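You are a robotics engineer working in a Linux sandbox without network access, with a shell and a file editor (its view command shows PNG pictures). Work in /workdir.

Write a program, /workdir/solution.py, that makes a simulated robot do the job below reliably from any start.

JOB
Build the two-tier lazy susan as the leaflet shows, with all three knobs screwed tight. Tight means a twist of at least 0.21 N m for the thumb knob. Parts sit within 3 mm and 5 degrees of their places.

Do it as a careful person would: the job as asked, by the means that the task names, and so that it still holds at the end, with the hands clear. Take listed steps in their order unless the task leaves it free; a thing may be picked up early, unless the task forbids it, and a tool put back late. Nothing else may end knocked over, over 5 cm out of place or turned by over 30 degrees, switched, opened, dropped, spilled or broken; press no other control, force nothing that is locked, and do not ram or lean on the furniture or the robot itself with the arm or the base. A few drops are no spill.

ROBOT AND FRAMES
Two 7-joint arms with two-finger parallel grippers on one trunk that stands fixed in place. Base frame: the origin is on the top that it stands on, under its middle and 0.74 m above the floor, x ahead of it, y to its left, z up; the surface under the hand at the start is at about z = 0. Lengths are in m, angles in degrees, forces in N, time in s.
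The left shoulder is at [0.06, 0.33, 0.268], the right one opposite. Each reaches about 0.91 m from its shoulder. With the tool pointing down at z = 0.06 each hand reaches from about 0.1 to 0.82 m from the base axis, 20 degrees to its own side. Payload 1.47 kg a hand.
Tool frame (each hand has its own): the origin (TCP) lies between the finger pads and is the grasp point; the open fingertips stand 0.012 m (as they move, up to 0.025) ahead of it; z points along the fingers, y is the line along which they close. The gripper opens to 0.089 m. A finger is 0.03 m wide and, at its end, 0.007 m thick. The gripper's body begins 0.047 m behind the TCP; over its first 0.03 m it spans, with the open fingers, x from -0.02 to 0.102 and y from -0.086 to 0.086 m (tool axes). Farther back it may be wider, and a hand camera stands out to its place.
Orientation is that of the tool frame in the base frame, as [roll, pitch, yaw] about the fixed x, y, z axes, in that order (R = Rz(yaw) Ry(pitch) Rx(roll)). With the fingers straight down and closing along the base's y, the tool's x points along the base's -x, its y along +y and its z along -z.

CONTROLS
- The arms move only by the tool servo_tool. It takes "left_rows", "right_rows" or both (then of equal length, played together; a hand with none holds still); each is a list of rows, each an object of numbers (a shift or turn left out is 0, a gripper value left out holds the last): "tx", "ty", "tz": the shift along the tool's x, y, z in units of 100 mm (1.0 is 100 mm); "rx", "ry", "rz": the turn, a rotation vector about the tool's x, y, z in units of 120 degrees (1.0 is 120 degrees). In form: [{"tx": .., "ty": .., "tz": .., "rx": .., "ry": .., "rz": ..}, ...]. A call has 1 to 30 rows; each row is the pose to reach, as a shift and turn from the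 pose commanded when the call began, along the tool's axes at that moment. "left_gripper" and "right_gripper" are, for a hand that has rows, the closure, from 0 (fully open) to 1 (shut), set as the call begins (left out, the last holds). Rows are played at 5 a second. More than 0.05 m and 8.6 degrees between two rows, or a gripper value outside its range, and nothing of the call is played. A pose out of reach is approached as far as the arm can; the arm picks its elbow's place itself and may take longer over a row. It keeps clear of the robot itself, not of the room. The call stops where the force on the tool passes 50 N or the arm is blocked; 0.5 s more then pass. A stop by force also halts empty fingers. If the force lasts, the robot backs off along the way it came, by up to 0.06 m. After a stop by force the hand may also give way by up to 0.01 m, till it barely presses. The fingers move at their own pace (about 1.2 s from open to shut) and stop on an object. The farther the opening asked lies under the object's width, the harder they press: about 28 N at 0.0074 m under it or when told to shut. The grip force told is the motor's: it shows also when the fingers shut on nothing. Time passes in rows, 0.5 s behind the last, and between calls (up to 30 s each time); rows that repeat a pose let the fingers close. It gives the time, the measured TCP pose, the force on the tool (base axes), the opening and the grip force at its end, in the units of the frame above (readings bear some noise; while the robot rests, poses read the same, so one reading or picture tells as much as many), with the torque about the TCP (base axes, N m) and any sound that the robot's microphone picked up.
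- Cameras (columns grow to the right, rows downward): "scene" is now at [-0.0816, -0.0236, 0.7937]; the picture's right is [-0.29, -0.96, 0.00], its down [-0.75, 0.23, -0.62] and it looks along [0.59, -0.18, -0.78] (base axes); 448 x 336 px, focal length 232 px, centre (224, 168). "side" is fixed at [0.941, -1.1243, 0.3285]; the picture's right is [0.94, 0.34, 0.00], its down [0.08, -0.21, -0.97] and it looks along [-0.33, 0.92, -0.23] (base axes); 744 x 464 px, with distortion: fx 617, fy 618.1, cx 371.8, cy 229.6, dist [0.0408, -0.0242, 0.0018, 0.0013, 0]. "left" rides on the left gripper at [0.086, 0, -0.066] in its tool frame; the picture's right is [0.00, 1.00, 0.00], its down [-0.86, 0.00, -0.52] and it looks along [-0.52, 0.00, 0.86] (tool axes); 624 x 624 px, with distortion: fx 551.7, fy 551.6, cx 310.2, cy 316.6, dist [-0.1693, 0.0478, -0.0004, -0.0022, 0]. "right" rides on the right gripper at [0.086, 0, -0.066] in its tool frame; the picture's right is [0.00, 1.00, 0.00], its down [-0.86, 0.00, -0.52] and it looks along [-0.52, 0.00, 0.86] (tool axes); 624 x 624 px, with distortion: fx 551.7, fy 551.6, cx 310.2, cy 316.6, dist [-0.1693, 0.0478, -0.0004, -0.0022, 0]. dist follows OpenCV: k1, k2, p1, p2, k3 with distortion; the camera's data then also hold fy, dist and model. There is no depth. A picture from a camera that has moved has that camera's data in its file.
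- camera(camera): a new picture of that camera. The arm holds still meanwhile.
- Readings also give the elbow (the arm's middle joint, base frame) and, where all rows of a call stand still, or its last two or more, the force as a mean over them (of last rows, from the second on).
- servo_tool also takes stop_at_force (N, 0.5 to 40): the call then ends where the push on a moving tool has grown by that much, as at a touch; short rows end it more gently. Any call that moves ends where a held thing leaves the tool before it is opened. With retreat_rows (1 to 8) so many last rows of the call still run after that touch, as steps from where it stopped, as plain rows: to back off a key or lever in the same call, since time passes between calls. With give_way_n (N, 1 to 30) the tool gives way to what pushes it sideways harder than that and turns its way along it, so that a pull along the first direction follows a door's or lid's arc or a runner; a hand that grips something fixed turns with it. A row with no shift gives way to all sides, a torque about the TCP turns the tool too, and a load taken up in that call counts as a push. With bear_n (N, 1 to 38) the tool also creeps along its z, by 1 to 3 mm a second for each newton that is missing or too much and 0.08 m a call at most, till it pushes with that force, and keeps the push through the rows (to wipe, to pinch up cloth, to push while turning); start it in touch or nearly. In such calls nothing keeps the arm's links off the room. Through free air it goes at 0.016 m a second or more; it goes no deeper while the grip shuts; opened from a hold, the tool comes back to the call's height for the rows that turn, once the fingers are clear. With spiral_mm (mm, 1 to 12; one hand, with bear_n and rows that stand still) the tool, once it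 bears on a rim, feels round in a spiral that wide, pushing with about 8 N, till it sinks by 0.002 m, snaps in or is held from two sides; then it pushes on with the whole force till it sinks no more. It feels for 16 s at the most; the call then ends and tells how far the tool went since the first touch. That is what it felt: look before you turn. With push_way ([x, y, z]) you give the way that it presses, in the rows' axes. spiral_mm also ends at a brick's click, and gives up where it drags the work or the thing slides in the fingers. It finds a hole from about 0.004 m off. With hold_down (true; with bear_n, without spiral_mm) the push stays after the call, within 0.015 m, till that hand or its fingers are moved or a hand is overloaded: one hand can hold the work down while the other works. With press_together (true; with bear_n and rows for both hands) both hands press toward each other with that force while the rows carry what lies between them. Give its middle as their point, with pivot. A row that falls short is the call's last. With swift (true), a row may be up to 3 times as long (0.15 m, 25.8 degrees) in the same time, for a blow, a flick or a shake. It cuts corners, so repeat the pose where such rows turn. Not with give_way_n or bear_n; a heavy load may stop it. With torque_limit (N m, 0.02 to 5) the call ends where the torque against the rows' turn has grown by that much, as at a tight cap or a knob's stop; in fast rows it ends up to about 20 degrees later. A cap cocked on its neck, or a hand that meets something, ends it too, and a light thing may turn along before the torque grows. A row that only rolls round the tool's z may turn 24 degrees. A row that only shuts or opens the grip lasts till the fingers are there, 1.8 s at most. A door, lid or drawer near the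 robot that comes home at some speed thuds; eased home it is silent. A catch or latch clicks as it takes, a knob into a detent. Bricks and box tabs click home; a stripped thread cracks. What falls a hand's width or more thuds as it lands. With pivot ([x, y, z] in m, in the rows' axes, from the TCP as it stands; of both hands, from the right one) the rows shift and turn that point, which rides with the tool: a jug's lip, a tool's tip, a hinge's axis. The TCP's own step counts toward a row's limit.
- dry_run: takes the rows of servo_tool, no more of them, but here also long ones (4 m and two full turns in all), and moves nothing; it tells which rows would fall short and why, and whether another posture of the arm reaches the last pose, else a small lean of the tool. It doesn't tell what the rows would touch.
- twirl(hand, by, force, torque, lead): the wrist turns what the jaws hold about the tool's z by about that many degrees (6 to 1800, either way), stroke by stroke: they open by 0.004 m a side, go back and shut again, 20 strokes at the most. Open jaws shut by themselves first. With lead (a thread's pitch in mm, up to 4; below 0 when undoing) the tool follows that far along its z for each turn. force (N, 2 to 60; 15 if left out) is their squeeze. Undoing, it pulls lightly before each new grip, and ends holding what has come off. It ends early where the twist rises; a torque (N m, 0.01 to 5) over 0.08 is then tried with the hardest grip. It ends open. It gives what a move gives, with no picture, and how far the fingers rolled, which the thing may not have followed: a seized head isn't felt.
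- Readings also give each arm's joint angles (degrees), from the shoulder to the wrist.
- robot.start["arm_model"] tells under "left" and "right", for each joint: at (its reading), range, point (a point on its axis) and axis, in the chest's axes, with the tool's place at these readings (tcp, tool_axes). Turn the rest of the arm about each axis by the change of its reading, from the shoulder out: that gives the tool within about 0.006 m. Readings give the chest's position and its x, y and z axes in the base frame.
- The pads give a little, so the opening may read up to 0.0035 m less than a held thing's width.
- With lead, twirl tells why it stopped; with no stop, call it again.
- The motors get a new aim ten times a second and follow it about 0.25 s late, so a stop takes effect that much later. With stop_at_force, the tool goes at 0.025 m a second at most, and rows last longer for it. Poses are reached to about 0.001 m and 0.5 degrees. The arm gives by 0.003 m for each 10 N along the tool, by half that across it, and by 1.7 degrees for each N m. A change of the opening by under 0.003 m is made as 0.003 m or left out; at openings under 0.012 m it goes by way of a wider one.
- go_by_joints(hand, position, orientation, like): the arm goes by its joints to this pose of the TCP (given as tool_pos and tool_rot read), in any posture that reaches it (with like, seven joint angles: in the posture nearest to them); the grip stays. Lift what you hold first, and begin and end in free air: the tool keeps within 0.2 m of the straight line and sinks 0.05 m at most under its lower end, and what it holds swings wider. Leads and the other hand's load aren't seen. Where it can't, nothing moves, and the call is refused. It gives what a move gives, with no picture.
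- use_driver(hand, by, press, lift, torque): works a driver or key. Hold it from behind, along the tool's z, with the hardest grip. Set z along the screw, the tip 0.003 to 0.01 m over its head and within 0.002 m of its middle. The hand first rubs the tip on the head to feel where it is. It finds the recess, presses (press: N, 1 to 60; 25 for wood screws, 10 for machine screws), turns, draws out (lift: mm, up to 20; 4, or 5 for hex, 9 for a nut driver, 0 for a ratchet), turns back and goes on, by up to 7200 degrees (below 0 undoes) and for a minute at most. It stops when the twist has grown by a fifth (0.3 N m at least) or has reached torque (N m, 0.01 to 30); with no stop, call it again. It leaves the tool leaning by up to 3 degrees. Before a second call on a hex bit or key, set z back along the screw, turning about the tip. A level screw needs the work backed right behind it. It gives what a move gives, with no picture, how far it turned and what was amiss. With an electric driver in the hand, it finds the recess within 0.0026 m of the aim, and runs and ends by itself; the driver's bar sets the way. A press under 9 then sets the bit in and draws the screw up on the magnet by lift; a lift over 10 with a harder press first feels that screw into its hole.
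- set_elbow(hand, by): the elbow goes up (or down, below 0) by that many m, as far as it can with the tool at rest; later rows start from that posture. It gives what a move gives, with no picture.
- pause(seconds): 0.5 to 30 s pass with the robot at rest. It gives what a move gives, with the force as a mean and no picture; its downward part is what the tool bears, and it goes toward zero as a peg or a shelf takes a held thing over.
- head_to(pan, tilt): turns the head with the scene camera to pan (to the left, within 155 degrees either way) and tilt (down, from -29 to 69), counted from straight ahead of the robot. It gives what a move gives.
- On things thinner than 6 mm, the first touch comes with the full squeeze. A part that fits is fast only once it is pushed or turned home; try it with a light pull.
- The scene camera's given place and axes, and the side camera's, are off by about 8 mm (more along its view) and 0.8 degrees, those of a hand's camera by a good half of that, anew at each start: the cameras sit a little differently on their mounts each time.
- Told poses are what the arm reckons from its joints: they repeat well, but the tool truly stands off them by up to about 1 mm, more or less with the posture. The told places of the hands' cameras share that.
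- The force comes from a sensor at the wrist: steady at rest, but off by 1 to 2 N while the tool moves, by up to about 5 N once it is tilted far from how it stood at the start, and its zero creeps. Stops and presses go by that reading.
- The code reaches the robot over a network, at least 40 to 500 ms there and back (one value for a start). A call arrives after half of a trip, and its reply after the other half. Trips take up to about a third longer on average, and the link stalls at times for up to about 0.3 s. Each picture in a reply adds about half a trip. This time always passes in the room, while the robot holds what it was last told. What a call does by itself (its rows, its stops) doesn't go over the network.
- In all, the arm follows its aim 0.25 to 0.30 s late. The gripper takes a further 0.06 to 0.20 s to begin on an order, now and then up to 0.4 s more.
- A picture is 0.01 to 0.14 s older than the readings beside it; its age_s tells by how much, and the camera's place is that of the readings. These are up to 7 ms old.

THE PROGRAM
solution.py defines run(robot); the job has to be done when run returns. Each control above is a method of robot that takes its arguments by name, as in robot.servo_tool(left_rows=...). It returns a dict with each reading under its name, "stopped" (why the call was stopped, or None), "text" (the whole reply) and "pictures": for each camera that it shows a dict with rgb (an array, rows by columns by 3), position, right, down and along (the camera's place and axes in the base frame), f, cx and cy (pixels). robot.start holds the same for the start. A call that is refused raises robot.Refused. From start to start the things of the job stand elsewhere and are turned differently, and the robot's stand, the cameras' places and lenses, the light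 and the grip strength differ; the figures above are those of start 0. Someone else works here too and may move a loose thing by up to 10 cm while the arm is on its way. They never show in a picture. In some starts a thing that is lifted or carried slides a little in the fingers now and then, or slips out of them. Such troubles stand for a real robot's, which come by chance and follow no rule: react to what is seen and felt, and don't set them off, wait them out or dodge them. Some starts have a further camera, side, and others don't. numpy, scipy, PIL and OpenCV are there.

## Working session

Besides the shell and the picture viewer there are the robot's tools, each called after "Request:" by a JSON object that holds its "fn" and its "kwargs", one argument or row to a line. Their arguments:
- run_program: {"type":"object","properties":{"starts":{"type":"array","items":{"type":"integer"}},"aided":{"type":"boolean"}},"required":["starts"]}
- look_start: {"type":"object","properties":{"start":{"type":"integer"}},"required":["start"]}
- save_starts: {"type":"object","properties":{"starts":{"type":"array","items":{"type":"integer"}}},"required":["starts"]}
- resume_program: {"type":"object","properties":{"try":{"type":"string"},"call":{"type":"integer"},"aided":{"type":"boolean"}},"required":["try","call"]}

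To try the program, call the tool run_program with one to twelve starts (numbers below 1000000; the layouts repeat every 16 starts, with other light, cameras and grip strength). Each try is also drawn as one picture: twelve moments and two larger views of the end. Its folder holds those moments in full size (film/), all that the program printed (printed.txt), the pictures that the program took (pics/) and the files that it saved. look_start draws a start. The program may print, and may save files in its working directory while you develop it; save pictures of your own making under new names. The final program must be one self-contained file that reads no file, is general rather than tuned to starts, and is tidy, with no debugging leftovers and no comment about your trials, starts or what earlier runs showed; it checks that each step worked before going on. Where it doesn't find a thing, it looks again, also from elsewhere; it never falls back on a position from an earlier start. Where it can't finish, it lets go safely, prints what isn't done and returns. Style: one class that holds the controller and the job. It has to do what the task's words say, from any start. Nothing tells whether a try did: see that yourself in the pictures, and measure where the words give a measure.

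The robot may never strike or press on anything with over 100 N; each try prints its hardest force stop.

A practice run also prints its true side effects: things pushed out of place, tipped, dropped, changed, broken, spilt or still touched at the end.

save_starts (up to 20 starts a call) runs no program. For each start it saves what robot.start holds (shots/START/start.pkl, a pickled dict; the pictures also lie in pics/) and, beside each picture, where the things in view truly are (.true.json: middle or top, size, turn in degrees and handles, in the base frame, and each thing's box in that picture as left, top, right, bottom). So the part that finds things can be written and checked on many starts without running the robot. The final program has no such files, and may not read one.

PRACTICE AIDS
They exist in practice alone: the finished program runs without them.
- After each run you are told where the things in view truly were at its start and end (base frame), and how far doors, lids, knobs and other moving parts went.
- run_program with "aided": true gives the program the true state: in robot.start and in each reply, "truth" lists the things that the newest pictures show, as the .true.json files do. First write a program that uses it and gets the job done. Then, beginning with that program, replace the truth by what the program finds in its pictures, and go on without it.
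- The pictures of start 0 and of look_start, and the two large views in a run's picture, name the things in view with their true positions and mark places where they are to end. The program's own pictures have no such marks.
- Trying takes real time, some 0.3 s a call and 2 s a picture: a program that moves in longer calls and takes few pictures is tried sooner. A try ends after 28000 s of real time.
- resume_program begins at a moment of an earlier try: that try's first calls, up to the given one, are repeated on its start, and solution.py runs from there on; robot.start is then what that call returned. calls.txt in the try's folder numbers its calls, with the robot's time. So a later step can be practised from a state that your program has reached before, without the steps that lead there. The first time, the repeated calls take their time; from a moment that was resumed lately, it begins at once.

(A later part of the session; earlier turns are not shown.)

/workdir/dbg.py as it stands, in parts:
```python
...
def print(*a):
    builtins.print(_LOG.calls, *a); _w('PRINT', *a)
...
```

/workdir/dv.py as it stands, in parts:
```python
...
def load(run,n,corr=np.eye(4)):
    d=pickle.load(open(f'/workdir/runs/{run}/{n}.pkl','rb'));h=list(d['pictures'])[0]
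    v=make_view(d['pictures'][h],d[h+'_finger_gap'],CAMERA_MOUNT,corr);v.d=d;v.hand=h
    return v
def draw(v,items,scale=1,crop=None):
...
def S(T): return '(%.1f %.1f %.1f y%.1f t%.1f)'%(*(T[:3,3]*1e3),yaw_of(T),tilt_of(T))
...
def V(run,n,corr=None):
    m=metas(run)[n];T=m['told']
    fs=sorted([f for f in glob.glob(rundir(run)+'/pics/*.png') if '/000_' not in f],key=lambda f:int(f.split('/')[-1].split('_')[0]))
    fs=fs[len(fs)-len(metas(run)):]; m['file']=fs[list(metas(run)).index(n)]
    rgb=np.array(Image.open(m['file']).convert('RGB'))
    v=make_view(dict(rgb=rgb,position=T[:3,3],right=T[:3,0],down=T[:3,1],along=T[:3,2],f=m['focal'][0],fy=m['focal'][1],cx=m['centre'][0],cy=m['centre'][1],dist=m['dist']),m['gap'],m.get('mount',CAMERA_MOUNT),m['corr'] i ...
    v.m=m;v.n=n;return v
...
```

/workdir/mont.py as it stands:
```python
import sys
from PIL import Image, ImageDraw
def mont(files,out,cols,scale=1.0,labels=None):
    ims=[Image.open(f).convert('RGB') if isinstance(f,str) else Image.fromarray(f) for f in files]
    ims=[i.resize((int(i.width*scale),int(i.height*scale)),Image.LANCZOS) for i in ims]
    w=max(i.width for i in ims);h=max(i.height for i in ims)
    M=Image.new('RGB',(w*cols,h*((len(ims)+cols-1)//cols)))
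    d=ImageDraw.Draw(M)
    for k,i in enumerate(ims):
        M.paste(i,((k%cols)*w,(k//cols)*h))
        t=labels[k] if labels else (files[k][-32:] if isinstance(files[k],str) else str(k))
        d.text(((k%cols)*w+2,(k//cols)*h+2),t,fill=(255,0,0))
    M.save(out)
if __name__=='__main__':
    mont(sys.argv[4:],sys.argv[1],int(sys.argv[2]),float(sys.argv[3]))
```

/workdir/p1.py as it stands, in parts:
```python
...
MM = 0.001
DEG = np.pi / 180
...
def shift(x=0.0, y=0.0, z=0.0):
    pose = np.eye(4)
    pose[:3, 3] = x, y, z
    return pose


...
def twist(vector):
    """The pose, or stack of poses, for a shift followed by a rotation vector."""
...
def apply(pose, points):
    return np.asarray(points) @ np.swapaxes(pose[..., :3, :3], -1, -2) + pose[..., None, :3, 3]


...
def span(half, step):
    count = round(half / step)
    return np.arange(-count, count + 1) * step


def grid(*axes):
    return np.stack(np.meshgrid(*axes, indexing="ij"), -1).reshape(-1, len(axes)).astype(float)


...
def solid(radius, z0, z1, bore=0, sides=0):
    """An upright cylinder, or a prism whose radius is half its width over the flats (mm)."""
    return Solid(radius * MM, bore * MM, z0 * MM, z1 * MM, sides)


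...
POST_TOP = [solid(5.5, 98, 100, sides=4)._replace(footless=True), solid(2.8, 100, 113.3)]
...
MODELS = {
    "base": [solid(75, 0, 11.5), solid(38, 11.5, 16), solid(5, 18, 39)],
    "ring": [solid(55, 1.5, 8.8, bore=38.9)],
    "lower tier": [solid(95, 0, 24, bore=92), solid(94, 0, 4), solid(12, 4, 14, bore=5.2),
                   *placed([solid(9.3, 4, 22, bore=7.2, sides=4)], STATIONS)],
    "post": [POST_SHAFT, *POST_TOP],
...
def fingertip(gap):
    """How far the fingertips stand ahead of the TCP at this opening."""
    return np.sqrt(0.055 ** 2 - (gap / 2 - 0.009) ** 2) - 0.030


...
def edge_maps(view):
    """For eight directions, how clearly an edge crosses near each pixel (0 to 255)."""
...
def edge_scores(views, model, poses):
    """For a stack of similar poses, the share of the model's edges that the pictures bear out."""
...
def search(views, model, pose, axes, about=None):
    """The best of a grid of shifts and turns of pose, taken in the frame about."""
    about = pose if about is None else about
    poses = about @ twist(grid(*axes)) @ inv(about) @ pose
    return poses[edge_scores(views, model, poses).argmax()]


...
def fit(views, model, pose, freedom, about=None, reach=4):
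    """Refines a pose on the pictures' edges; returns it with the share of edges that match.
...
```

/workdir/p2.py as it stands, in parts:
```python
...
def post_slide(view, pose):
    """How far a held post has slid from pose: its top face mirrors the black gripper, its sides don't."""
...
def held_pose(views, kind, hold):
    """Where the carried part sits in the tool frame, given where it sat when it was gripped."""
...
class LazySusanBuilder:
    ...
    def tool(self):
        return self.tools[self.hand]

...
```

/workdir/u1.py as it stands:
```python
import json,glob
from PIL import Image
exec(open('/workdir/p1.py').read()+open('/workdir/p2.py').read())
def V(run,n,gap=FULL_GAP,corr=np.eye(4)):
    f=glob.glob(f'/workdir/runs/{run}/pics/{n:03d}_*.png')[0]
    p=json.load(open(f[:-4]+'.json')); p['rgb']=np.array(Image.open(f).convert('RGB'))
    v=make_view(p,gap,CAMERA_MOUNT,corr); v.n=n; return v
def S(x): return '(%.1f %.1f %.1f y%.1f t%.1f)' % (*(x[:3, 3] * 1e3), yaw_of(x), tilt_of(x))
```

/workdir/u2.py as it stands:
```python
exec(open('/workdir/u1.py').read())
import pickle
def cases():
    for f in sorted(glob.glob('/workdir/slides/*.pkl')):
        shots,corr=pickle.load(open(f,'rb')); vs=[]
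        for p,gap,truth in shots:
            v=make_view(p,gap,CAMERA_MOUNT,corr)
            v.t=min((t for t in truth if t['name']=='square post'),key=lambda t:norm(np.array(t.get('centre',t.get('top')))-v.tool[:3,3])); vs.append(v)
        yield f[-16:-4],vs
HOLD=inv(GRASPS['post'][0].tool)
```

```bash
cd /workdir && cp solution_037.py solution.py; grep -E "take_stock|PRINT|regrip|turn_car|pick:|put_down|release|lower_load|is_fast|held_pose|inspect =>" runs/040_start5/log.txt | awk '$1>120 && $1<460' | sed -E 's/\[v[0-9]+( v[0-9]+)*\]//; s/ring:\[\] lower tier:\[\] //; s/upper tier:.*//; s/\.[0-9]([ )])/\1/g' | cut -c1-200
```

```text
 126  291  inspect => None axis (625 -41 1 y-14 t0) built [(0 0 22 y0 t0)] 
 126  291 pick: Plan[11 right post at (704 -343 8 y-0 t0) tool (704 -365 106 y-90 t142) -> (510 -123 15 y180 t90) tool (510 -221 37 y90 t128)]
 140  318 put_down: (510 -123 15 y180 t90)
 143  332  release:
 145  335 pick: Plan[2 right post at (510 -123 16 y-179 t90) tool (510 -152 38 y90 t179) -> (588 -263 15 y2 t90) tool (587 -234 36 y-87 t180)]
 150  345 PRINT Setback: the post isn't where it was
 176  380  take_stock  => None axis (625 -41 1 y-14 t0) {post:[(702 -278 9 y-0 t0) (694 -208 11 y-0 t4) (506 -123 -1 y-92 t76)] 
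 181  421  inspect => None axis (625 -41 2 y-15 t0) built [] 
 188  439  inspect => None axis (625 -41 2 y-14 t0) built [] 
 188  439  pick: Plan[0 right post at (702 -278 9 y-0 t0) tool (702 -278 105 y-0 t180) -> (608 22 28 y15 t0) tool (608 22 123 y15 t180)]
 204  470   held_pose  post (-0 0 95 y-0 t179) => (7 -0 113 y-0 t173) world (615 26 60 y15 t6)T<607 23 61 y105 t1> 
 206  472   held_pose  post (-0 0 95 y-0 t179) => (7 -0 119 y-0 t169) world (608 22 46 y15 t3)T<607 22 53 y105 t6> 
 208  474   held_pose  post (-0 0 95 y-0 t179) => (9 -0 119 y-0 t168) world (601 18 51 y15 t1)T<602 18 58 y105 t10> 
 212  486   lower_load (608 23 28 y15 t0) 0.023 => True  
 212  486   release:
 219  500  inspect => None axis (625 -41 2 y-14 t0) built [] 
 219  500 PRINT Setback: a post has left its place
 245  534  take_stock  => None axis (623 -41 2 y-14 t0) {post:[(695 -213 10 y0 t0) (559 -0 33 y76 t89) (655 -25 37 y-80 t92)] 
 252  579  inspect => None axis (624 -42 2 y-15 t0) built [] 
 252  579  regrip: post (559 -0 33 y76 t89)
 252  579   turn_carousel: 70
 261  606  regrip: post (563 -89 33 y146 t89)
 261  606   turn_carousel: 70
 270  635  regrip: post (648 -115 33 y-143 t89)
 270  635   turn_carousel: 70
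 279  657  regrip: post (701 -44 33 y-73 t89)
 279  657   turn_carousel: 70
 286  676  regrip: post (653 29 33 y-3 t89)
 286  676   turn_carousel: 70
 293  697  regrip: post (567 9 33 y66 t89)
 293  697   turn_carousel: 70
 302  722  regrip: post (556 -78 33 y136 t89)
 302  722   turn_carousel: 70
 311  748  regrip: post (635 -118 33 y-153 t89)
 311  748   turn_carousel: 70
 320  776 PRINT Setback: the post can't be brought to its place
 346  814  take_stock  => None axis (623 -41 2 y-175 t0) {post:[(697 -55 36 y93 t90) (695 -214 12 y-1 t0) (510 -123 3 y-107 t78)] 
 351  854  inspect => None axis (625 -40 2 y-174 t0) built [] 
 351  854  regrip: post (697 -55 36 y93 t90)
 351  854    pick: Plan[4 right post at (697 -55 36 y93 t90) tool (689 -57 58 y6 t177) -> (450 -63 15 y-88 t90) tool (450 -71 36 y90 t180)]
 366  880     is_fast [0 0.  0.1] => False  
 367  882    put_down: (450 -63 15 y-88 t90)
 369  893     release:
 371  896  pick: Plan[0 right post at (695 -214 12 y-1 t0) tool (695 -214 108 y-1 t180) -> (663 -94 28 y35 t0) tool (663 -94 123 y35 t180)]
 387  926   held_pose  post (0 0 95 y-0 t179) => (0 0 95 y-0 t179) world (662 -94 80 y35 t0)T<663 -94 77 y125 t0> 
 389  928   held_pose  post (0 0 95 y-0 t179) => (0 0 95 y-0 t179) world (662 -95 52 y35 t0)T<662 -95 48 y125 t0> 
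 392  937   lower_load (661 -94 28 y35 t0) 0.023 => True  
 392  937   release:
 399  951  inspect => None axis (625 -40 2 y-174 t0) built [(-33 57 26 y120 t0)] 
 399  951  regrip: post (510 -123 3 y-107 t78)
 399  951    pick: Plan[6 right post at (510 -123 3 y-107 t78) tool (512 -199 41 y86 t139) -> (480 -210 9 y-180 t0) tool (502 -210 90 y-0 t142)]
 413  975    put_down: (480 -210 9 y-180 t0)
 415  985     release:
 417  990  pick: Plan[0 right post at (480 -209 10 y-179 t0) tool (480 -209 106 y0 t179) -> (559 -46 28 y-174 t0) tool (559 -46 123 y5 t180)]
 431 1016   held_pose  post (0 0 95 y179 t179) => (0 0 95 y179 t179) world (559 -45 79 y-174 t0)T<558 -46 77 y-174 t0> 
 433 1019   held_pose  post (0 0 95 y179 t179) => (0 0 95 y179 t179) world (559 -45 52 y-174 t0)T<559 -46 50 y-174 t0> 
 436 1028   lower_load (559 -45 28 y-174 t0) 0.023 => True  
 436 1028   release:
 443 1043  inspect => None axis (625 -40 2 y-175 t0) built [(66 0 26 y0 t0) (-33 57 26 y120 t0)] 
 443 1043  regrip: post (450 -63 8 y111 t90)
 443 1043    pick: Plan[9 right post at (450 -63 8 y111 t90) tool (450 -160 30 y89 t127) -> (450 -90 9 y-90 t0) tool (450 -67 106 y90 t142)]
 455 1066    put_down: (450 -90 9 y-90 t0)
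 456 1067 PRINT Setback: a move was cut short: stopped in row 6 (right hand): the held thing left the tool; the commanded pose is now the measured one
```

```bash
cd /workdir; for d in runs/038_* runs/039_* runs/040_*; do grep "held_pose" $d/log.txt | grep " post " | awk -v d=$(basename $d) '{print d, $0}' | sed -E 's/\[v[0-9]+( v[0-9]+)*\]//' | python3 -c "
import sys,re
for l in sys.stdin:
    m=re.search(r'post \((\S+) (\S+) (\S+) .*?=> \((\S+) (\S+) (\S+) ',l)
    if abs(float(m[3])-float(m[6]))>1: print(re.sub(r' +',' ',l)[:190],end='\n' if len(l)>190 else '')
"; done; cat u4.py; cat u3.py | head -60; ls slides
```

```text
038_start29 146 371.3 held_pose post (-0.3 -0.3 96.0 y-0.2 t179.8) => (4.6 -0.9 119.2 y-0.2 t176.7) world (542.8 -62.8 54.0 y44.8 t3.5)T<540.0 -66.0 56.0 y135.0 t0> 
038_start29 148 373.9 held_pose post (-0.3 -0.3 96.0 y-0.2 t179.8) => (7.4 -1.7 118.5 y-0.2 t175.4) world (540.6 -63.1 48.9 y45.2 t1.7)T<539.0 -66.0 51.0 y135.0 t3> 
038_start29 150 376.4 held_pose post (-0.3 -0.3 96.0 y-0.2 t179.8) => (-0.8 -0.6 118.7 y-0.2 t179.8) world (533.8 -73.6 49.0 y44.4 t4.8)T<538.0 -69.0 50.0 y134.0 t5> 
038_start67 345 844.1 held_pose post (0.4 -0.0 96.2 y-0.5 t179.8) => (10.8 -1.8 108.2 y-0.4 t168.3) world (525.9 -103.2 65.2 y38.3 t11.3)T<519.0 -110.0 74.0 y128.0 t1> 
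038_start67 347 846.5 held_pose post (0.4 -0.0 96.2 y-0.5 t179.8) => (-0.4 -1.5 99.9 y-0.5 t179.0) world (511.6 -115.5 60.1 y38.2 t12.3)T<522.0 -108.0 59.0 y129.0 t11> 
038_start67 349 849.0 held_pose post (0.4 -0.0 96.2 y-0.5 t179.8) => (-0.2 -1.5 99.9 y-0.5 t179.1) world (517.9 -110.4 49.9 y38.7 t0.2)T<518.0 -111.0 50.0 y129.0 t1> 
039_start3 223 542.4 held_pose post (0.2 -0.2 96.0 y0.2 t179.7) => (11.3 0.5 106.2 y0.2 t173.6) world (534.3 -4.7 69.1 y44.6 t6.3)T<526.0 -12.0 70.0 y135.0 t1> 
039_start3 225 544.9 held_pose post (0.2 -0.2 96.0 y0.2 t179.7) => (0.4 0.6 105.3 y0.2 t179.6) world (517.6 -19.6 52.8 y44.9 t6.7)T<522.0 -15.0 52.0 y135.0 t5> 
039_start3 227 547.1 held_pose post (0.2 -0.2 96.0 y0.2 t179.7) => (0.4 0.6 105.8 y0.2 t179.8) world (524.7 -12.2 49.9 y44.9 t0.1)T<524.0 -12.0 50.0 y135.0 t1> 
039_start6 306 720.9 held_pose post (-0.1 -0.0 95.7 y0.1 t179.9) => (0.8 -0.4 103.7 y0.1 t178.7) world (500.1 80.8 70.6 y0.6 t1.5)T<499.0 81.0 70.0 y91.0 t0> 
039_start6 308 723.6 held_pose post (-0.1 -0.0 95.7 y0.1 t179.9) => (-1.1 -0.5 104.1 y0.1 t179.5) world (498.6 82.2 50.4 y0.8 t0.7)T<500.0 82.0 50.0 y91.0 t1> 
040_start3 223 536.2 held_pose post (-0.5 0.1 96.0 y-0.3 t179.8) => (8.4 0.9 114.1 y-0.3 t172.5) world (531.7 -100.4 61.2 y45.5 t7.8)T<525.0 -106.0 65.0 y135.0 t1> 
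040_start3 225 538.4 held_pose post (-0.5 0.1 96.0 y-0.3 t179.8) => (-0.1 0.5 113.1 y-0.3 t178.2) world (519.2 -111.0 53.1 y45.5 t5.8)T<524.0 -105.0 55.0 y135.0 t7> 
040_start3 227 540.4 held_pose post (-0.5 0.1 96.0 y-0.3 t179.8) => (3.9 0.6 113.4 y-0.3 t175.8) world (528.4 -102.2 50.8 y45.5 t2.6)T<526.0 -103.0 54.0 y135.0 t1> 
040_start3 233 550.9 held_pose post (-0.5 0.1 96.0 y-0.3 t179.8) => (-1.8 0.7 113.2 y-0.3 t179.1) world (521.1 -109.7 51.4 y45.5 t3.3)T<525.0 -105.0 54.0 y135.0 t3> 
040_start3 235 552.8 held_pose post (-0.5 0.1 96.0 y-0.3 t179.8) => (1.4 0.7 113.7 y-0.3 t177.0) world (529.3 -102.5 50.3 y45.5 t2.5)T<528.0 -102.0 54.0 y135.0 t0> 
040_start3 237 554.8 held_pose post (-0.5 0.1 96.0 y-0.3 t179.8) => (-1.8 0.6 113.2 y-0.3 t179.1) world (523.8 -107.0 51.9 y45.6 t2.4)T<527.0 -103.0 54.0 y135.0 t2> 
040_start3 243 564.4 held_pose post (-0.5 0.1 96.0 y-0.3 t179.8) => (2.2 0.8 115.5 y-0.3 t176.8) world (529.6 -103.5 48.6 y45.6 t2.6)T<528.0 -104.0 52.0 y135.0 t0> 
040_start3 245 566.3 held_pose post (-0.5 0.1 96.0 y-0.3 t179.8) => (2.3 0.8 115.4 y-0.3 t176.8) world (526.7 -104.2 51.4 y46.6 t0.2)T<527.0 -103.0 55.0 y136.0 t2> 
040_start5 204 470.2 held_pose post (-0.1 0.3 95.5 y-0.2 t179.8) => (7.0 -0.5 113.6 y-0.1 t173.7) world (615.5 26.1 60.7 y15.3 t6.4)T<607.0 23.0 61.0 y105.0 t1> 
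040_start5 206 472.3 held_pose post (-0.1 0.3 95.5 y-0.2 t179.8) => (7.5 -0.7 119.2 y-0.1 t169.7) world (608.3 22.7 46.9 y15.3 t3.8)T<607.0 22.0 53.0 y105.0 t6> 
040_start5 208 474.2 held_pose post (-0.1 0.3 95.5 y-0.2 t179.8) => (9.6 -0.8 119.0 y-0.1 t168.4) world (601.0 18.4 51.4 y15.3 t1.3)T<602.0 18.0 58.0 y105.0 t10> 
exec(open('/workdir/u2.py').read());exec(open('/workdir/u3.py').read())
def allcases():
    for f in sorted(glob.glob('/workdir/slides/*.set')):
        for n,(shots,corr,hold) in enumerate(pickle.load(open(f,'rb'))):
            vs=[]
            for p,gap,truth in shots:
                v=make_view(p,gap,CAMERA_MOUNT,corr)
                v.t=min((t for t in truth if t['name']=='square post'),key=lambda t:norm(np.array(t['centre'])-v.tool[:3,3])); vs.append(v)
            mid=np.mean([apply(inv(v.tool),[v.t['centre']])[0] for v in vs],0)
            true=shift(*(mid-apply(hold,[(0,0,.057)])[0]))@hold
            yield f[-7:-4]+'/%d'%n,vs,true,norm(mid-apply(hold,[(0,0,.057)])[0])
    for name,vs in cases():
        yield '124',vs,shift(.0015,-.0004,.0553)@turn('x',180)@turn('y',8)@shift(z=-.057),0
def lean(h): return np.degrees(np.arcsin(h[0,2]))
def held_post2(views, hold, pads, parts, verbose=False):
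    slide = post_slide(views[-1], hold)
    if slide < 0.004:
        return hold
    views = [view for view in views if abs(post_slide(view, hold) - slide) < 0.002]
    slid = hold @ shift(z=-slide)
    edge = slid @ shift(0.006, 0, 0.0995)
    sight = (views[-1].pose - edge)[:3, 3]
    depths = np.arange(-12, 17) * MM
    leans = twist(grid(0, 0, 0, span(1.5 * DEG, DEG / 2), span(12 * DEG, DEG / 2), 0))
    poses = np.vstack([shift(*sight / norm(sight) * d) @ edge @ leans @ inv(edge) @ slid for d in depths])
    sc = sum(edge_scores(views, part, poses) for part in parts)
    if verbose: print((sc.reshape(len(depths), -1).max(1) * 100).astype(int))
    return poses[sc.argmax()]
def local(views): return [SimpleNamespace(**{**vars(view), "pose": inv(view.tool) @ view.pose}) for view in views]
033_start124.pkl
131.set
134.set
135.set
```

```bash
cd /workdir && cat > u20.py <<'E'
from dv import *
R='040_start5'
ims=[]
for n in (204,206,208):
    v=V(R,n); m=v.m
    t=min((t for t in m['truth'] if t['name']=='square post'),key=lambda t:norm(np.array(t['centre'])-v.tool[:3,3])); print(t)
    h=held_pose([v],'post',m['load']['gripped']); g=m['load']['gripped']
    print(S(h),post_slide(SimpleNamespace(**{**vars(v),'pose':inv(v.tool)@v.pose}),g))
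    if n!=206:
      for p in (h,g@shift(z=-.0175)):
        ims.append(draw(v,[('post',v.tool@p)],scale=2)[400:1248,460:780])
Image.fromarray(np.hstack(ims)).save('/tmp/a.png')
E
python u20.py
```

```text
{'name': 'square post', 'centre': [0.607, 0.023, 0.118], 'size': [0.012, 0.012, 0.114], 'yaw': 105.0, 'tilt': 1, 'foot_top_z': [0.061, 0.175]}
(7.0 -0.5 113.6 y-0.1 t173.7) 0.014749999999999985
{'name': 'square post', 'centre': [0.607, 0.022, 0.11], 'size': [0.012, 0.012, 0.114], 'yaw': 105.0, 'tilt': 6, 'foot_top_z': [0.053, 0.168]}
(9.6 -0.8 118.9 y-0.1 t168.4) 0.014999999999999986
{'name': 'square post', 'centre': [0.602, 0.018, 0.115], 'size': [0.012, 0.012, 0.114], 'yaw': 105.0, 'tilt': 10, 'foot_top_z': [0.058, 0.172]}
(-0.5 -0.3 111.0 y-0.2 t179.7) 0.014999999999999986
```

View /tmp/a.png

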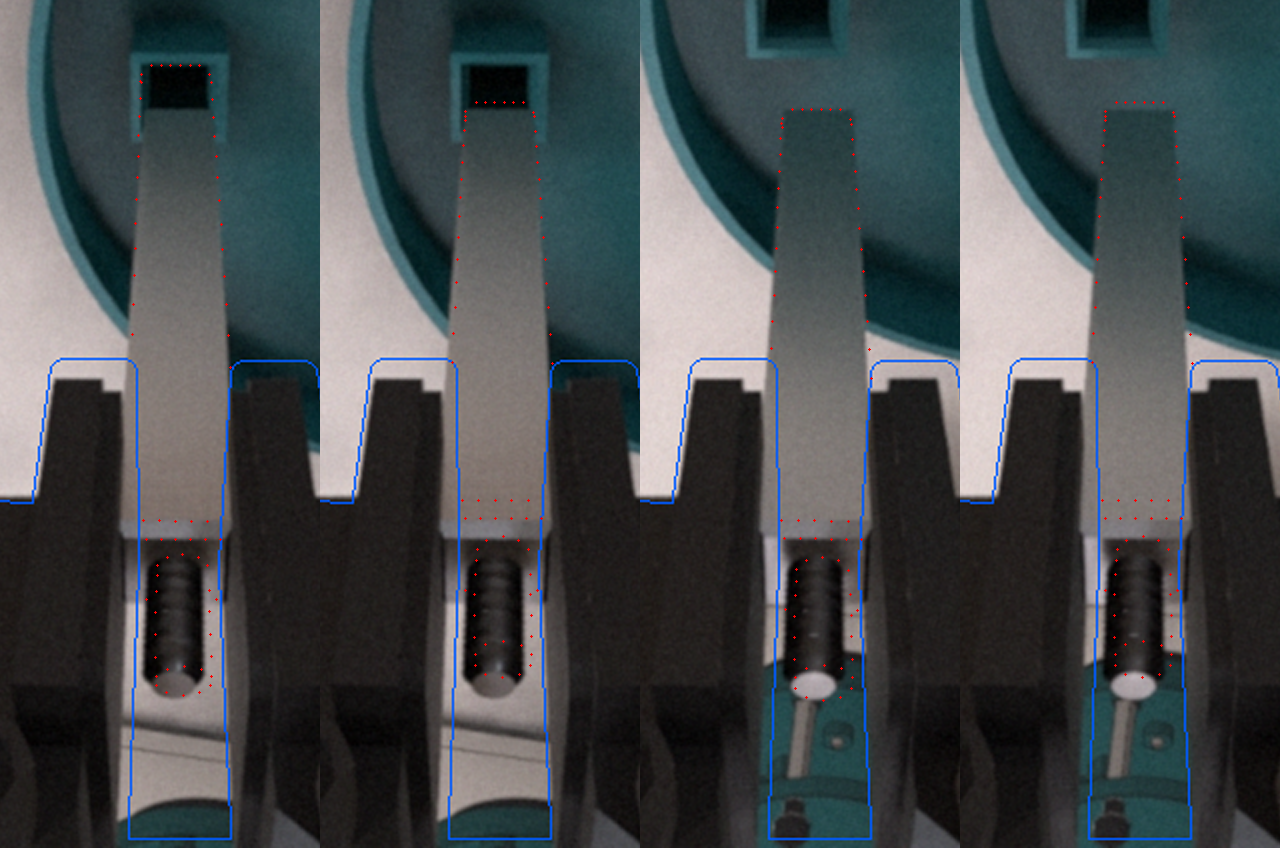

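```bash
cd /workdir && sed -n '/^def held_post/,/^def held_knob/p' p2_031.py; cat u2.py | head -30; cat > u21.py <<'E'
import pickle,glob,dv
from dv import *
def local(views): return [SimpleNamespace(**{**vars(view), "pose": inv(view.tool) @ view.pose}) for view in views]
REAL={'038_start29':(146,148,150),'038_start67':(345,347,349),'039_start3':(223,225,227),'039_start6':(306,308),'040_start3':(223,225,227),'040_start5':(204,206,208)}
def build():
    out=[]
    for R,ns in REAL.items():
        vs=[V(R,n) for n in ns]; g=vs[0].m['load']['gripped']
        mids=[apply(inv(v.tool),[min((t['centre'] for t in v.m['truth'] if t['name']=='square post'),key=lambda c:norm(np.array(c)-v.tool[:3,3]))])[0] for v in vs]
        d=np.mean(mids,0)-apply(g,[(0,0,.057)])[0]
        for v in vs: del v.m
        out.append((R,local(vs),g,shift(*d)@g))
    ns={}; exec(open('/workdir/u4.py').read(),ns)
    for name,vs,true,mis in ns['allcases']():
        out.append((name,local(vs),ns['HOLD'],true))
    return out
if __name__=='__main__':
    C=build(); pickle.dump(C,open('slides/all.pkl','wb'))
    for name,vs,g,true in C: print(name,len(vs),S(g),S(true),[round(post_slide(v,g)*1e3,1) for v in vs],[tuple(np.round((inv(vs[0].tool)@v.tool)[:3,3]*1e3).astype(int).tolist()) for v in vs[1:]])
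E
python u21.py
```

```text
def held_post(views, hold, pads):
    slide = post_slide(views[-1], hold)
    if slide < 0.004:
        return hold
    views = [view for view in views if abs(post_slide(view, hold) - slide) < 0.002]
    leans = (0, 0, 0, span(1.5 * DEG, DEG / 4), span(6 * DEG, DEG / 4), 0)
    return search(views, MODELS["post"], hold @ shift(z=-slide), leans, pads)


def held_knob(views, hold, pads):
exec(open('/workdir/u1.py').read())
import pickle
def cases():
    for f in sorted(glob.glob('/workdir/slides/*.pkl')):
        shots,corr=pickle.load(open(f,'rb')); vs=[]
        for p,gap,truth in shots:
            v=make_view(p,gap,CAMERA_MOUNT,corr)
            v.t=min((t for t in truth if t['name']=='square post'),key=lambda t:norm(np.array(t.get('centre',t.get('top')))-v.tool[:3,3])); vs.append(v)
        yield f[-16:-4],vs
HOLD=inv(GRASPS['post'][0].tool)
038_start29 3 (-0.3 -0.3 96.0 y-0.2 t179.8) (0.6 -0.5 117.1 y-0.2 t179.8) [np.float64(22.0), np.float64(22.0), np.float64(22.0)] [(2, -1, 6), (2, 0, 6)]
038_start67 3 (0.4 -0.0 96.2 y-0.5 t179.8) (0.9 -0.2 99.6 y-0.5 t179.8) [np.float64(4.2), np.float64(4.2), np.float64(4.2)] [(12, 0, 16), (-2, 0, 24)]
039_start3 3 (0.2 -0.2 96.0 y0.2 t179.7) (0.6 -0.2 105.6 y0.2 t179.7) [np.float64(10.7), np.float64(10.7), np.float64(10.7)] [(0, -1, 18), (-1, -1, 20)]
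039_start6 2 (-0.1 -0.0 95.7 y0.1 t179.9) (-0.6 -0.5 104.4 y0.1 t179.9) [np.float64(6.5), np.float64(6.5)] [(3, -1, 20)]
040_start3 3 (-0.5 0.1 96.0 y-0.3 t179.8) (-0.3 -0.5 110.5 y-0.3 t179.8) [np.float64(14.2), np.float64(14.2), np.float64(14.2)] [(8, 0, 10), (5, 0, 11)]
040_start5 3 (-0.1 0.3 95.5 y-0.2 t179.8) (-1.3 0.5 113.4 y-0.2 t179.8) [np.float64(14.7), np.float64(15.0), np.float64(15.0)] [(5, 1, 8), (3, 2, 4)]
131/0 3 (0.0 -0.0 95.9 y-0.0 t180.0) (-1.3 0.3 107.3 y0.0 t180.0) [np.float64(8.5), np.float64(8.5), np.float64(8.5)] [(0, 1, 16), (1, -1, 16)]
131/1 3 (0.0 -0.0 95.9 y-0.0 t180.0) (-8.3 -0.1 109.7 y-0.0 t172.0) [np.float64(18.2), np.float64(18.2), np.float64(18.2)] [(-3, 1, 15), (-2, 2, 15)]
131/2 3 (0.0 -0.0 95.9 y-0.0 t180.0) (9.9 0.4 111.5 y0.0 t173.1) [np.float64(11.7), np.float64(11.7), np.float64(11.7)] [(1, 0, 16), (3, -2, 15)]
131/3 3 (0.0 -0.0 95.9 y-0.0 t180.0) (0.1 -0.5 102.7 y0.0 t180.0) [np.float64(4.2), np.float64(4.2), np.float64(4.2)] [(0, 1, 15), (1, 3, 15)]
131/4 3 (0.0 -0.0 95.9 y-0.0 t180.0) (-8.9 0.3 112.3 y-0.0 t171.8) [np.float64(21.5), np.float64(21.5), np.float64(21.5)] [(-2, 0, 15), (-1, -2, 17)]
131/5 3 (0.0 -0.0 95.9 y-0.0 t180.0) (-15.1 -0.3 106.5 y-0.0 t171.0) [np.float64(11.2), np.float64(11.2), np.float64(11.2)] [(-4, -1, 16), (-3, 2, 17)]
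131/6 3 (0.0 -0.0 95.9 y-0.0 t180.0) (-0.8 -0.2 109.1 y0.0 t180.0) [np.float64(10.2), np.float64(10.2), np.float64(10.2)] [(1, 0, 15), (2, -2, 15)]
131/7 3 (0.0 -0.0 95.9 y-0.0 t180.0) (-7.1 -1.0 110.4 y-0.0 t173.4) [np.float64(17.7), np.float64(17.7), np.float64(17.7)] [(-1, 1, 16), (-1, 3, 16)]
131/8 3 (0.0 -0.0 95.9 y-0.0 t180.0) (9.1 0.5 106.5 y0.0 t173.9) [np.float64(7.0), np.float64(7.2), np.float64(7.0)] [(3, -1, 16), (2, -2, 16)]
134/0 3 (0.0 -0.0 95.9 y-0.0 t180.0) (-1.1 0.5 105.8 y0.0 t180.0) [np.float64(8.5), np.float64(8.5), np.float64(8.5)] [(0, 0, 16), (2, -1, 16)]
135/0 3 (0.0 -0.0 95.9 y-0.0 t180.0) (-1.4 0.7 103.6 y0.0 t180.0) [np.float64(6.0), np.float64(6.0), np.float64(6.0)] [(-1, 1, 16), (0, -1, 15)]
135/1 3 (0.0 -0.0 95.9 y-0.0 t180.0) (-1.8 -0.6 101.5 y-0.0 t178.3) [np.float64(7.2), np.float64(7.2), np.float64(7.2)] [(-1, 0, 15), (1, 2, 15)]
135/2 3 (0.0 -0.0 95.9 y-0.0 t180.0) (-10.4 -0.1 110.0 y-0.0 t173.4) [np.float64(14.7), np.float64(14.7), np.float64(14.7)] [(-2, -1, 15), (-1, -2, 16)]
135/3 3 (0.0 -0.0 95.9 y-0.0 t180.0) (-1.1 -0.8 104.9 y0.0 t180.0) [np.float64(9.5), np.float64(9.5), np.float64(9.2)] [(-1, 0, 15), (0, 2, 15)]
135/4 3 (0.0 -0.0 95.9 y-0.0 t180.0) (-2.0 0.5 105.4 y-0.0 t178.4) [np.float64(9.5), np.float64(9.5), np.float64(9.5)] [(0, 1, 16), (1, -1, 16)]
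135/5 3 (0.0 -0.0 95.9 y-0.0 t180.0) (-3.4 -0.7 103.2 y-0.0 t177.4) [np.float64(9.5), np.float64(9.7), np.float64(9.5)] [(-2, 0, 17), (1, 1, 15)]
135/6 3 (0.0 -0.0 95.9 y-0.0 t180.0) (-0.3 0.4 111.5 y0.0 t180.0) [np.float64(13.5), np.float64(13.5), np.float64(13.5)] [(-1, 0, 16), (1, -1, 16)]
135/7 3 (0.0 -0.0 95.9 y-0.0 t180.0) (-4.8 -0.7 107.0 y-0.0 t175.2) [np.float64(16.0), np.float64(13.5), np.float64(16.0)] [(-2, 1, 15), (0, 2, 16)]
135/8 3 (0.0 -0.0 95.9 y-0.0 t180.0) (-6.7 -0.0 108.1 y-0.0 t175.6) [np.float64(12.5), np.float64(12.5), np.float64(12.5)] [(-1, 0, 15), (0, -1, 16)]
124 3 (0.0 -0.0 95.9 y-0.0 t180.0) (-6.4 -0.4 111.7 y0.0 t172.0) [np.float64(25.5), np.float64(25.5), np.float64(25.5)] [(0, 0, -6), (2, 3, -12)]
```

```bash
cd /workdir && cat > u22.py <<'E'
import pickle,sys
from dv import *
C=pickle.load(open('slides/all.pkl','rb'))
FOOT=[solid(6,0,98,sides=4)]
def lean(h): return np.degrees(np.arcsin(h[0,2]))
def merged(views):
    return SimpleNamespace(**{**vars(views[-1]),'edges':np.min([edge_maps(v) for v in views],0)})
def cands(views,hold):
    slide=post_slide(views[-1],hold); slid=hold@shift(z=-slide)
    edge=shift(0.006)@shift(*(slid@shift(z=0.0995))[:3,3]); sight=(views[-1].pose-edge)[:3,3]
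    G=grid(span(.014,MM),span(1.5*DEG,DEG/2),span(12*DEG,DEG/2))
    poses=twist(np.c_[G[:,:1]*sight/norm(sight),0*G])@edge@twist(np.c_[0*G,G[:,1:],0*G[:,0]])@inv(edge)@slid
    return poses,G
def final(views,start): return fit(views,MODELS['post'],start,(2,.3,2,.5,2,0),shift(z=fingertip(views[0].gap)-.005),reach=2)[0]
def err(h,true): return (h[0,3]-true[0,3])*1e3,(h[2,3]-true[2,3])*1e3,lean(h)-lean(true)
if __name__=='__main__':
    D=[]
    for name,vs,g,true in C:
        sets={'a':[0],'b':[1],'ab':[0,1]}
        if len(vs)>2: sets.update(c=[2],bc=[1,2],ac=[0,2])
        poses,G=cands(vs,g); rec={}
        for k,idx in sets.items():
            v=merged([vs[i] for i in idx])
            rec[k]=np.array([edge_scores([v],m,poses) for m in (MODELS['post'],POST_TOP)])
        D.append((name,poses,G,rec,true))
    pickle.dump(D,open('slides/scores.pkl','wb'))
E
time python u22.py; cat > u23.py <<'E'
exec(open('u22.py').read().split("if __name__")[0])
D=pickle.load(open('slides/scores.pkl','rb'))
def run(keys,wt,ps,pd,show=False,mode='min'):
    res=[]
    for name,poses,G,rec,true in D:
        for k in keys:
            if k not in rec: continue
            r=rec[k] if mode=='min' else np.mean([rec[c] for c in k],0)
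            s=r[0]+wt*r[1]-ps*abs(G[:,2])/DEG-pd*abs(G[:,0])/MM
            e=err(poses[s.argmax()],true); res.append((name,k,e,abs(lean(true))>3))
    bad=lambda e:abs(e[0])>2.5 or abs(e[1])>4.5 or abs(e[2])>3.2
    real=[r for r in res if r[0][0]=='0']; pure=[r for r in res if r[0][0]!='0' and not r[3]]; sw=[r for r in res if r[3]]
    if show:
        for r in res:
            if bad(r[2]): print('   ',r[0],r[1],np.round(r[2],1))
    return ' '.join('%s %d/%d'%(n,sum(bad(r[2]) for r in X),len(X)) for n,X in (('real',real),('pure',pure),('swung',sw)))
if __name__=='__main__':
  for keys,mode in ((('a','b','c'),'min'),(('ab','bc','ac'),'mean'),(('ab','bc','ac'),'min')):
    print(keys,mode)
    for wt in (0,.5):
        for ps,pd in ((0,0),(.003,0),(.006,0),(.01,0),(.003,.003),(.006,.003),(.006,.006),(.015,.003)):
            print('  ',wt,ps,pd,run(keys,wt,ps,pd,mode=mode))
E
python u23.py
```

```text
('a', 'b', 'c') min
   0 0 0 real 12/17 pure 3/30 swung 4/30
   0 0.003 0 real 8/17 pure 2/30 swung 5/30
   0 0.006 0 real 2/17 pure 1/30 swung 5/30
   0 0.01 0 real 2/17 pure 0/30 swung 4/30
   0 0.003 0.003 real 8/17 pure 0/30 swung 4/30
   0 0.006 0.003 real 2/17 pure 0/30 swung 4/30
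   0 0.006 0.006 real 2/17 pure 0/30 swung 6/30
   0 0.015 0.003 real 0/17 pure 0/30 swung 17/30
   0.5 0 0 real 12/17 pure 4/30 swung 8/30
   0.5 0.003 0 real 10/17 pure 3/30 swung 8/30
   0.5 0.006 0 real 7/17 pure 3/30 swung 8/30
   0.5 0.01 0 real 3/17 pure 1/30 swung 11/30
   0.5 0.003 0.003 real 9/17 pure 1/30 swung 4/30
   0.5 0.006 0.003 real 6/17 pure 0/30 swung 3/30
   0.5 0.006 0.006 real 6/17 pure 0/30 swung 5/30
   0.5 0.015 0.003 real 0/17 pure 0/30 swung 19/30
('ab', 'bc', 'ac') mean
   0 0 0 real 6/16 pure 3/30 swung 3/30
   0 0.003 0 real 2/16 pure 3/30 swung 4/30
   0 0.006 0 real 0/16 pure 2/30 swung 4/30
   0 0.01 0 real 0/16 pure 0/30 swung 3/30
   0 0.003 0.003 real 2/16 pure 0/30 swung 4/30
   0 0.006 0.003 real 0/16 pure 0/30 swung 5/30
   0 0.006 0.006 real 0/16 pure 0/30 swung 8/30
   0 0.015 0.003 real 0/16 pure 0/30 swung 15/30
   0.5 0 0 real 11/16 pure 4/30 swung 7/30
   0.5 0.003 0 real 7/16 pure 3/30 swung 7/30
   0.5 0.006 0 real 4/16 pure 3/30 swung 8/30
   0.5 0.01 0 real 1/16 pure 2/30 swung 11/30
   0.5 0.003 0.003 real 4/16 pure 0/30 swung 3/30
   0.5 0.006 0.003 real 1/16 pure 0/30 swung 5/30
   0.5 0.006 0.006 real 1/16 pure 0/30 swung 7/30
   0.5 0.015 0.003 real 0/16 pure 0/30 swung 16/30
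('ab', 'bc', 'ac') min
   0 0 0 real 6/16 pure 5/30 swung 3/30
   0 0.003 0 real 2/16 pure 5/30 swung 3/30
   0 0.006 0 real 0/16 pure 4/30 swung 3/30
   0 0.01 0 real 1/16 pure 0/30 swung 3/30
   0 0.003 0.003 real 1/16 pure 0/30 swung 2/30
   0 0.006 0.003 real 0/16 pure 0/30 swung 2/30
   0 0.006 0.006 real 0/16 pure 0/30 swung 4/30
   0 0.015 0.003 real 0/16 pure 1/30 swung 14/30
   0.5 0 0 real 10/16 pure 6/30 swung 5/30
   0.5 0.003 0 real 7/16 pure 4/30 swung 6/30
   0.5 0.006 0 real 4/16 pure 4/30 swung 7/30
   0.5 0.01 0 real 2/16 pure 2/30 swung 9/30
   0.5 0.003 0.003 real 3/16 pure 2/30 swung 4/30
   0.5 0.006 0.003 real 0/16 pure 1/30 swung 4/30
   0.5 0.006 0.006 real 0/16 pure 0/30 swung 5/30
   0.5 0.015 0.003 real 0/16 pure 1/30 swung 15/30
real	0m12.899s
user	0m12.588s
sys	0m0.464s
```

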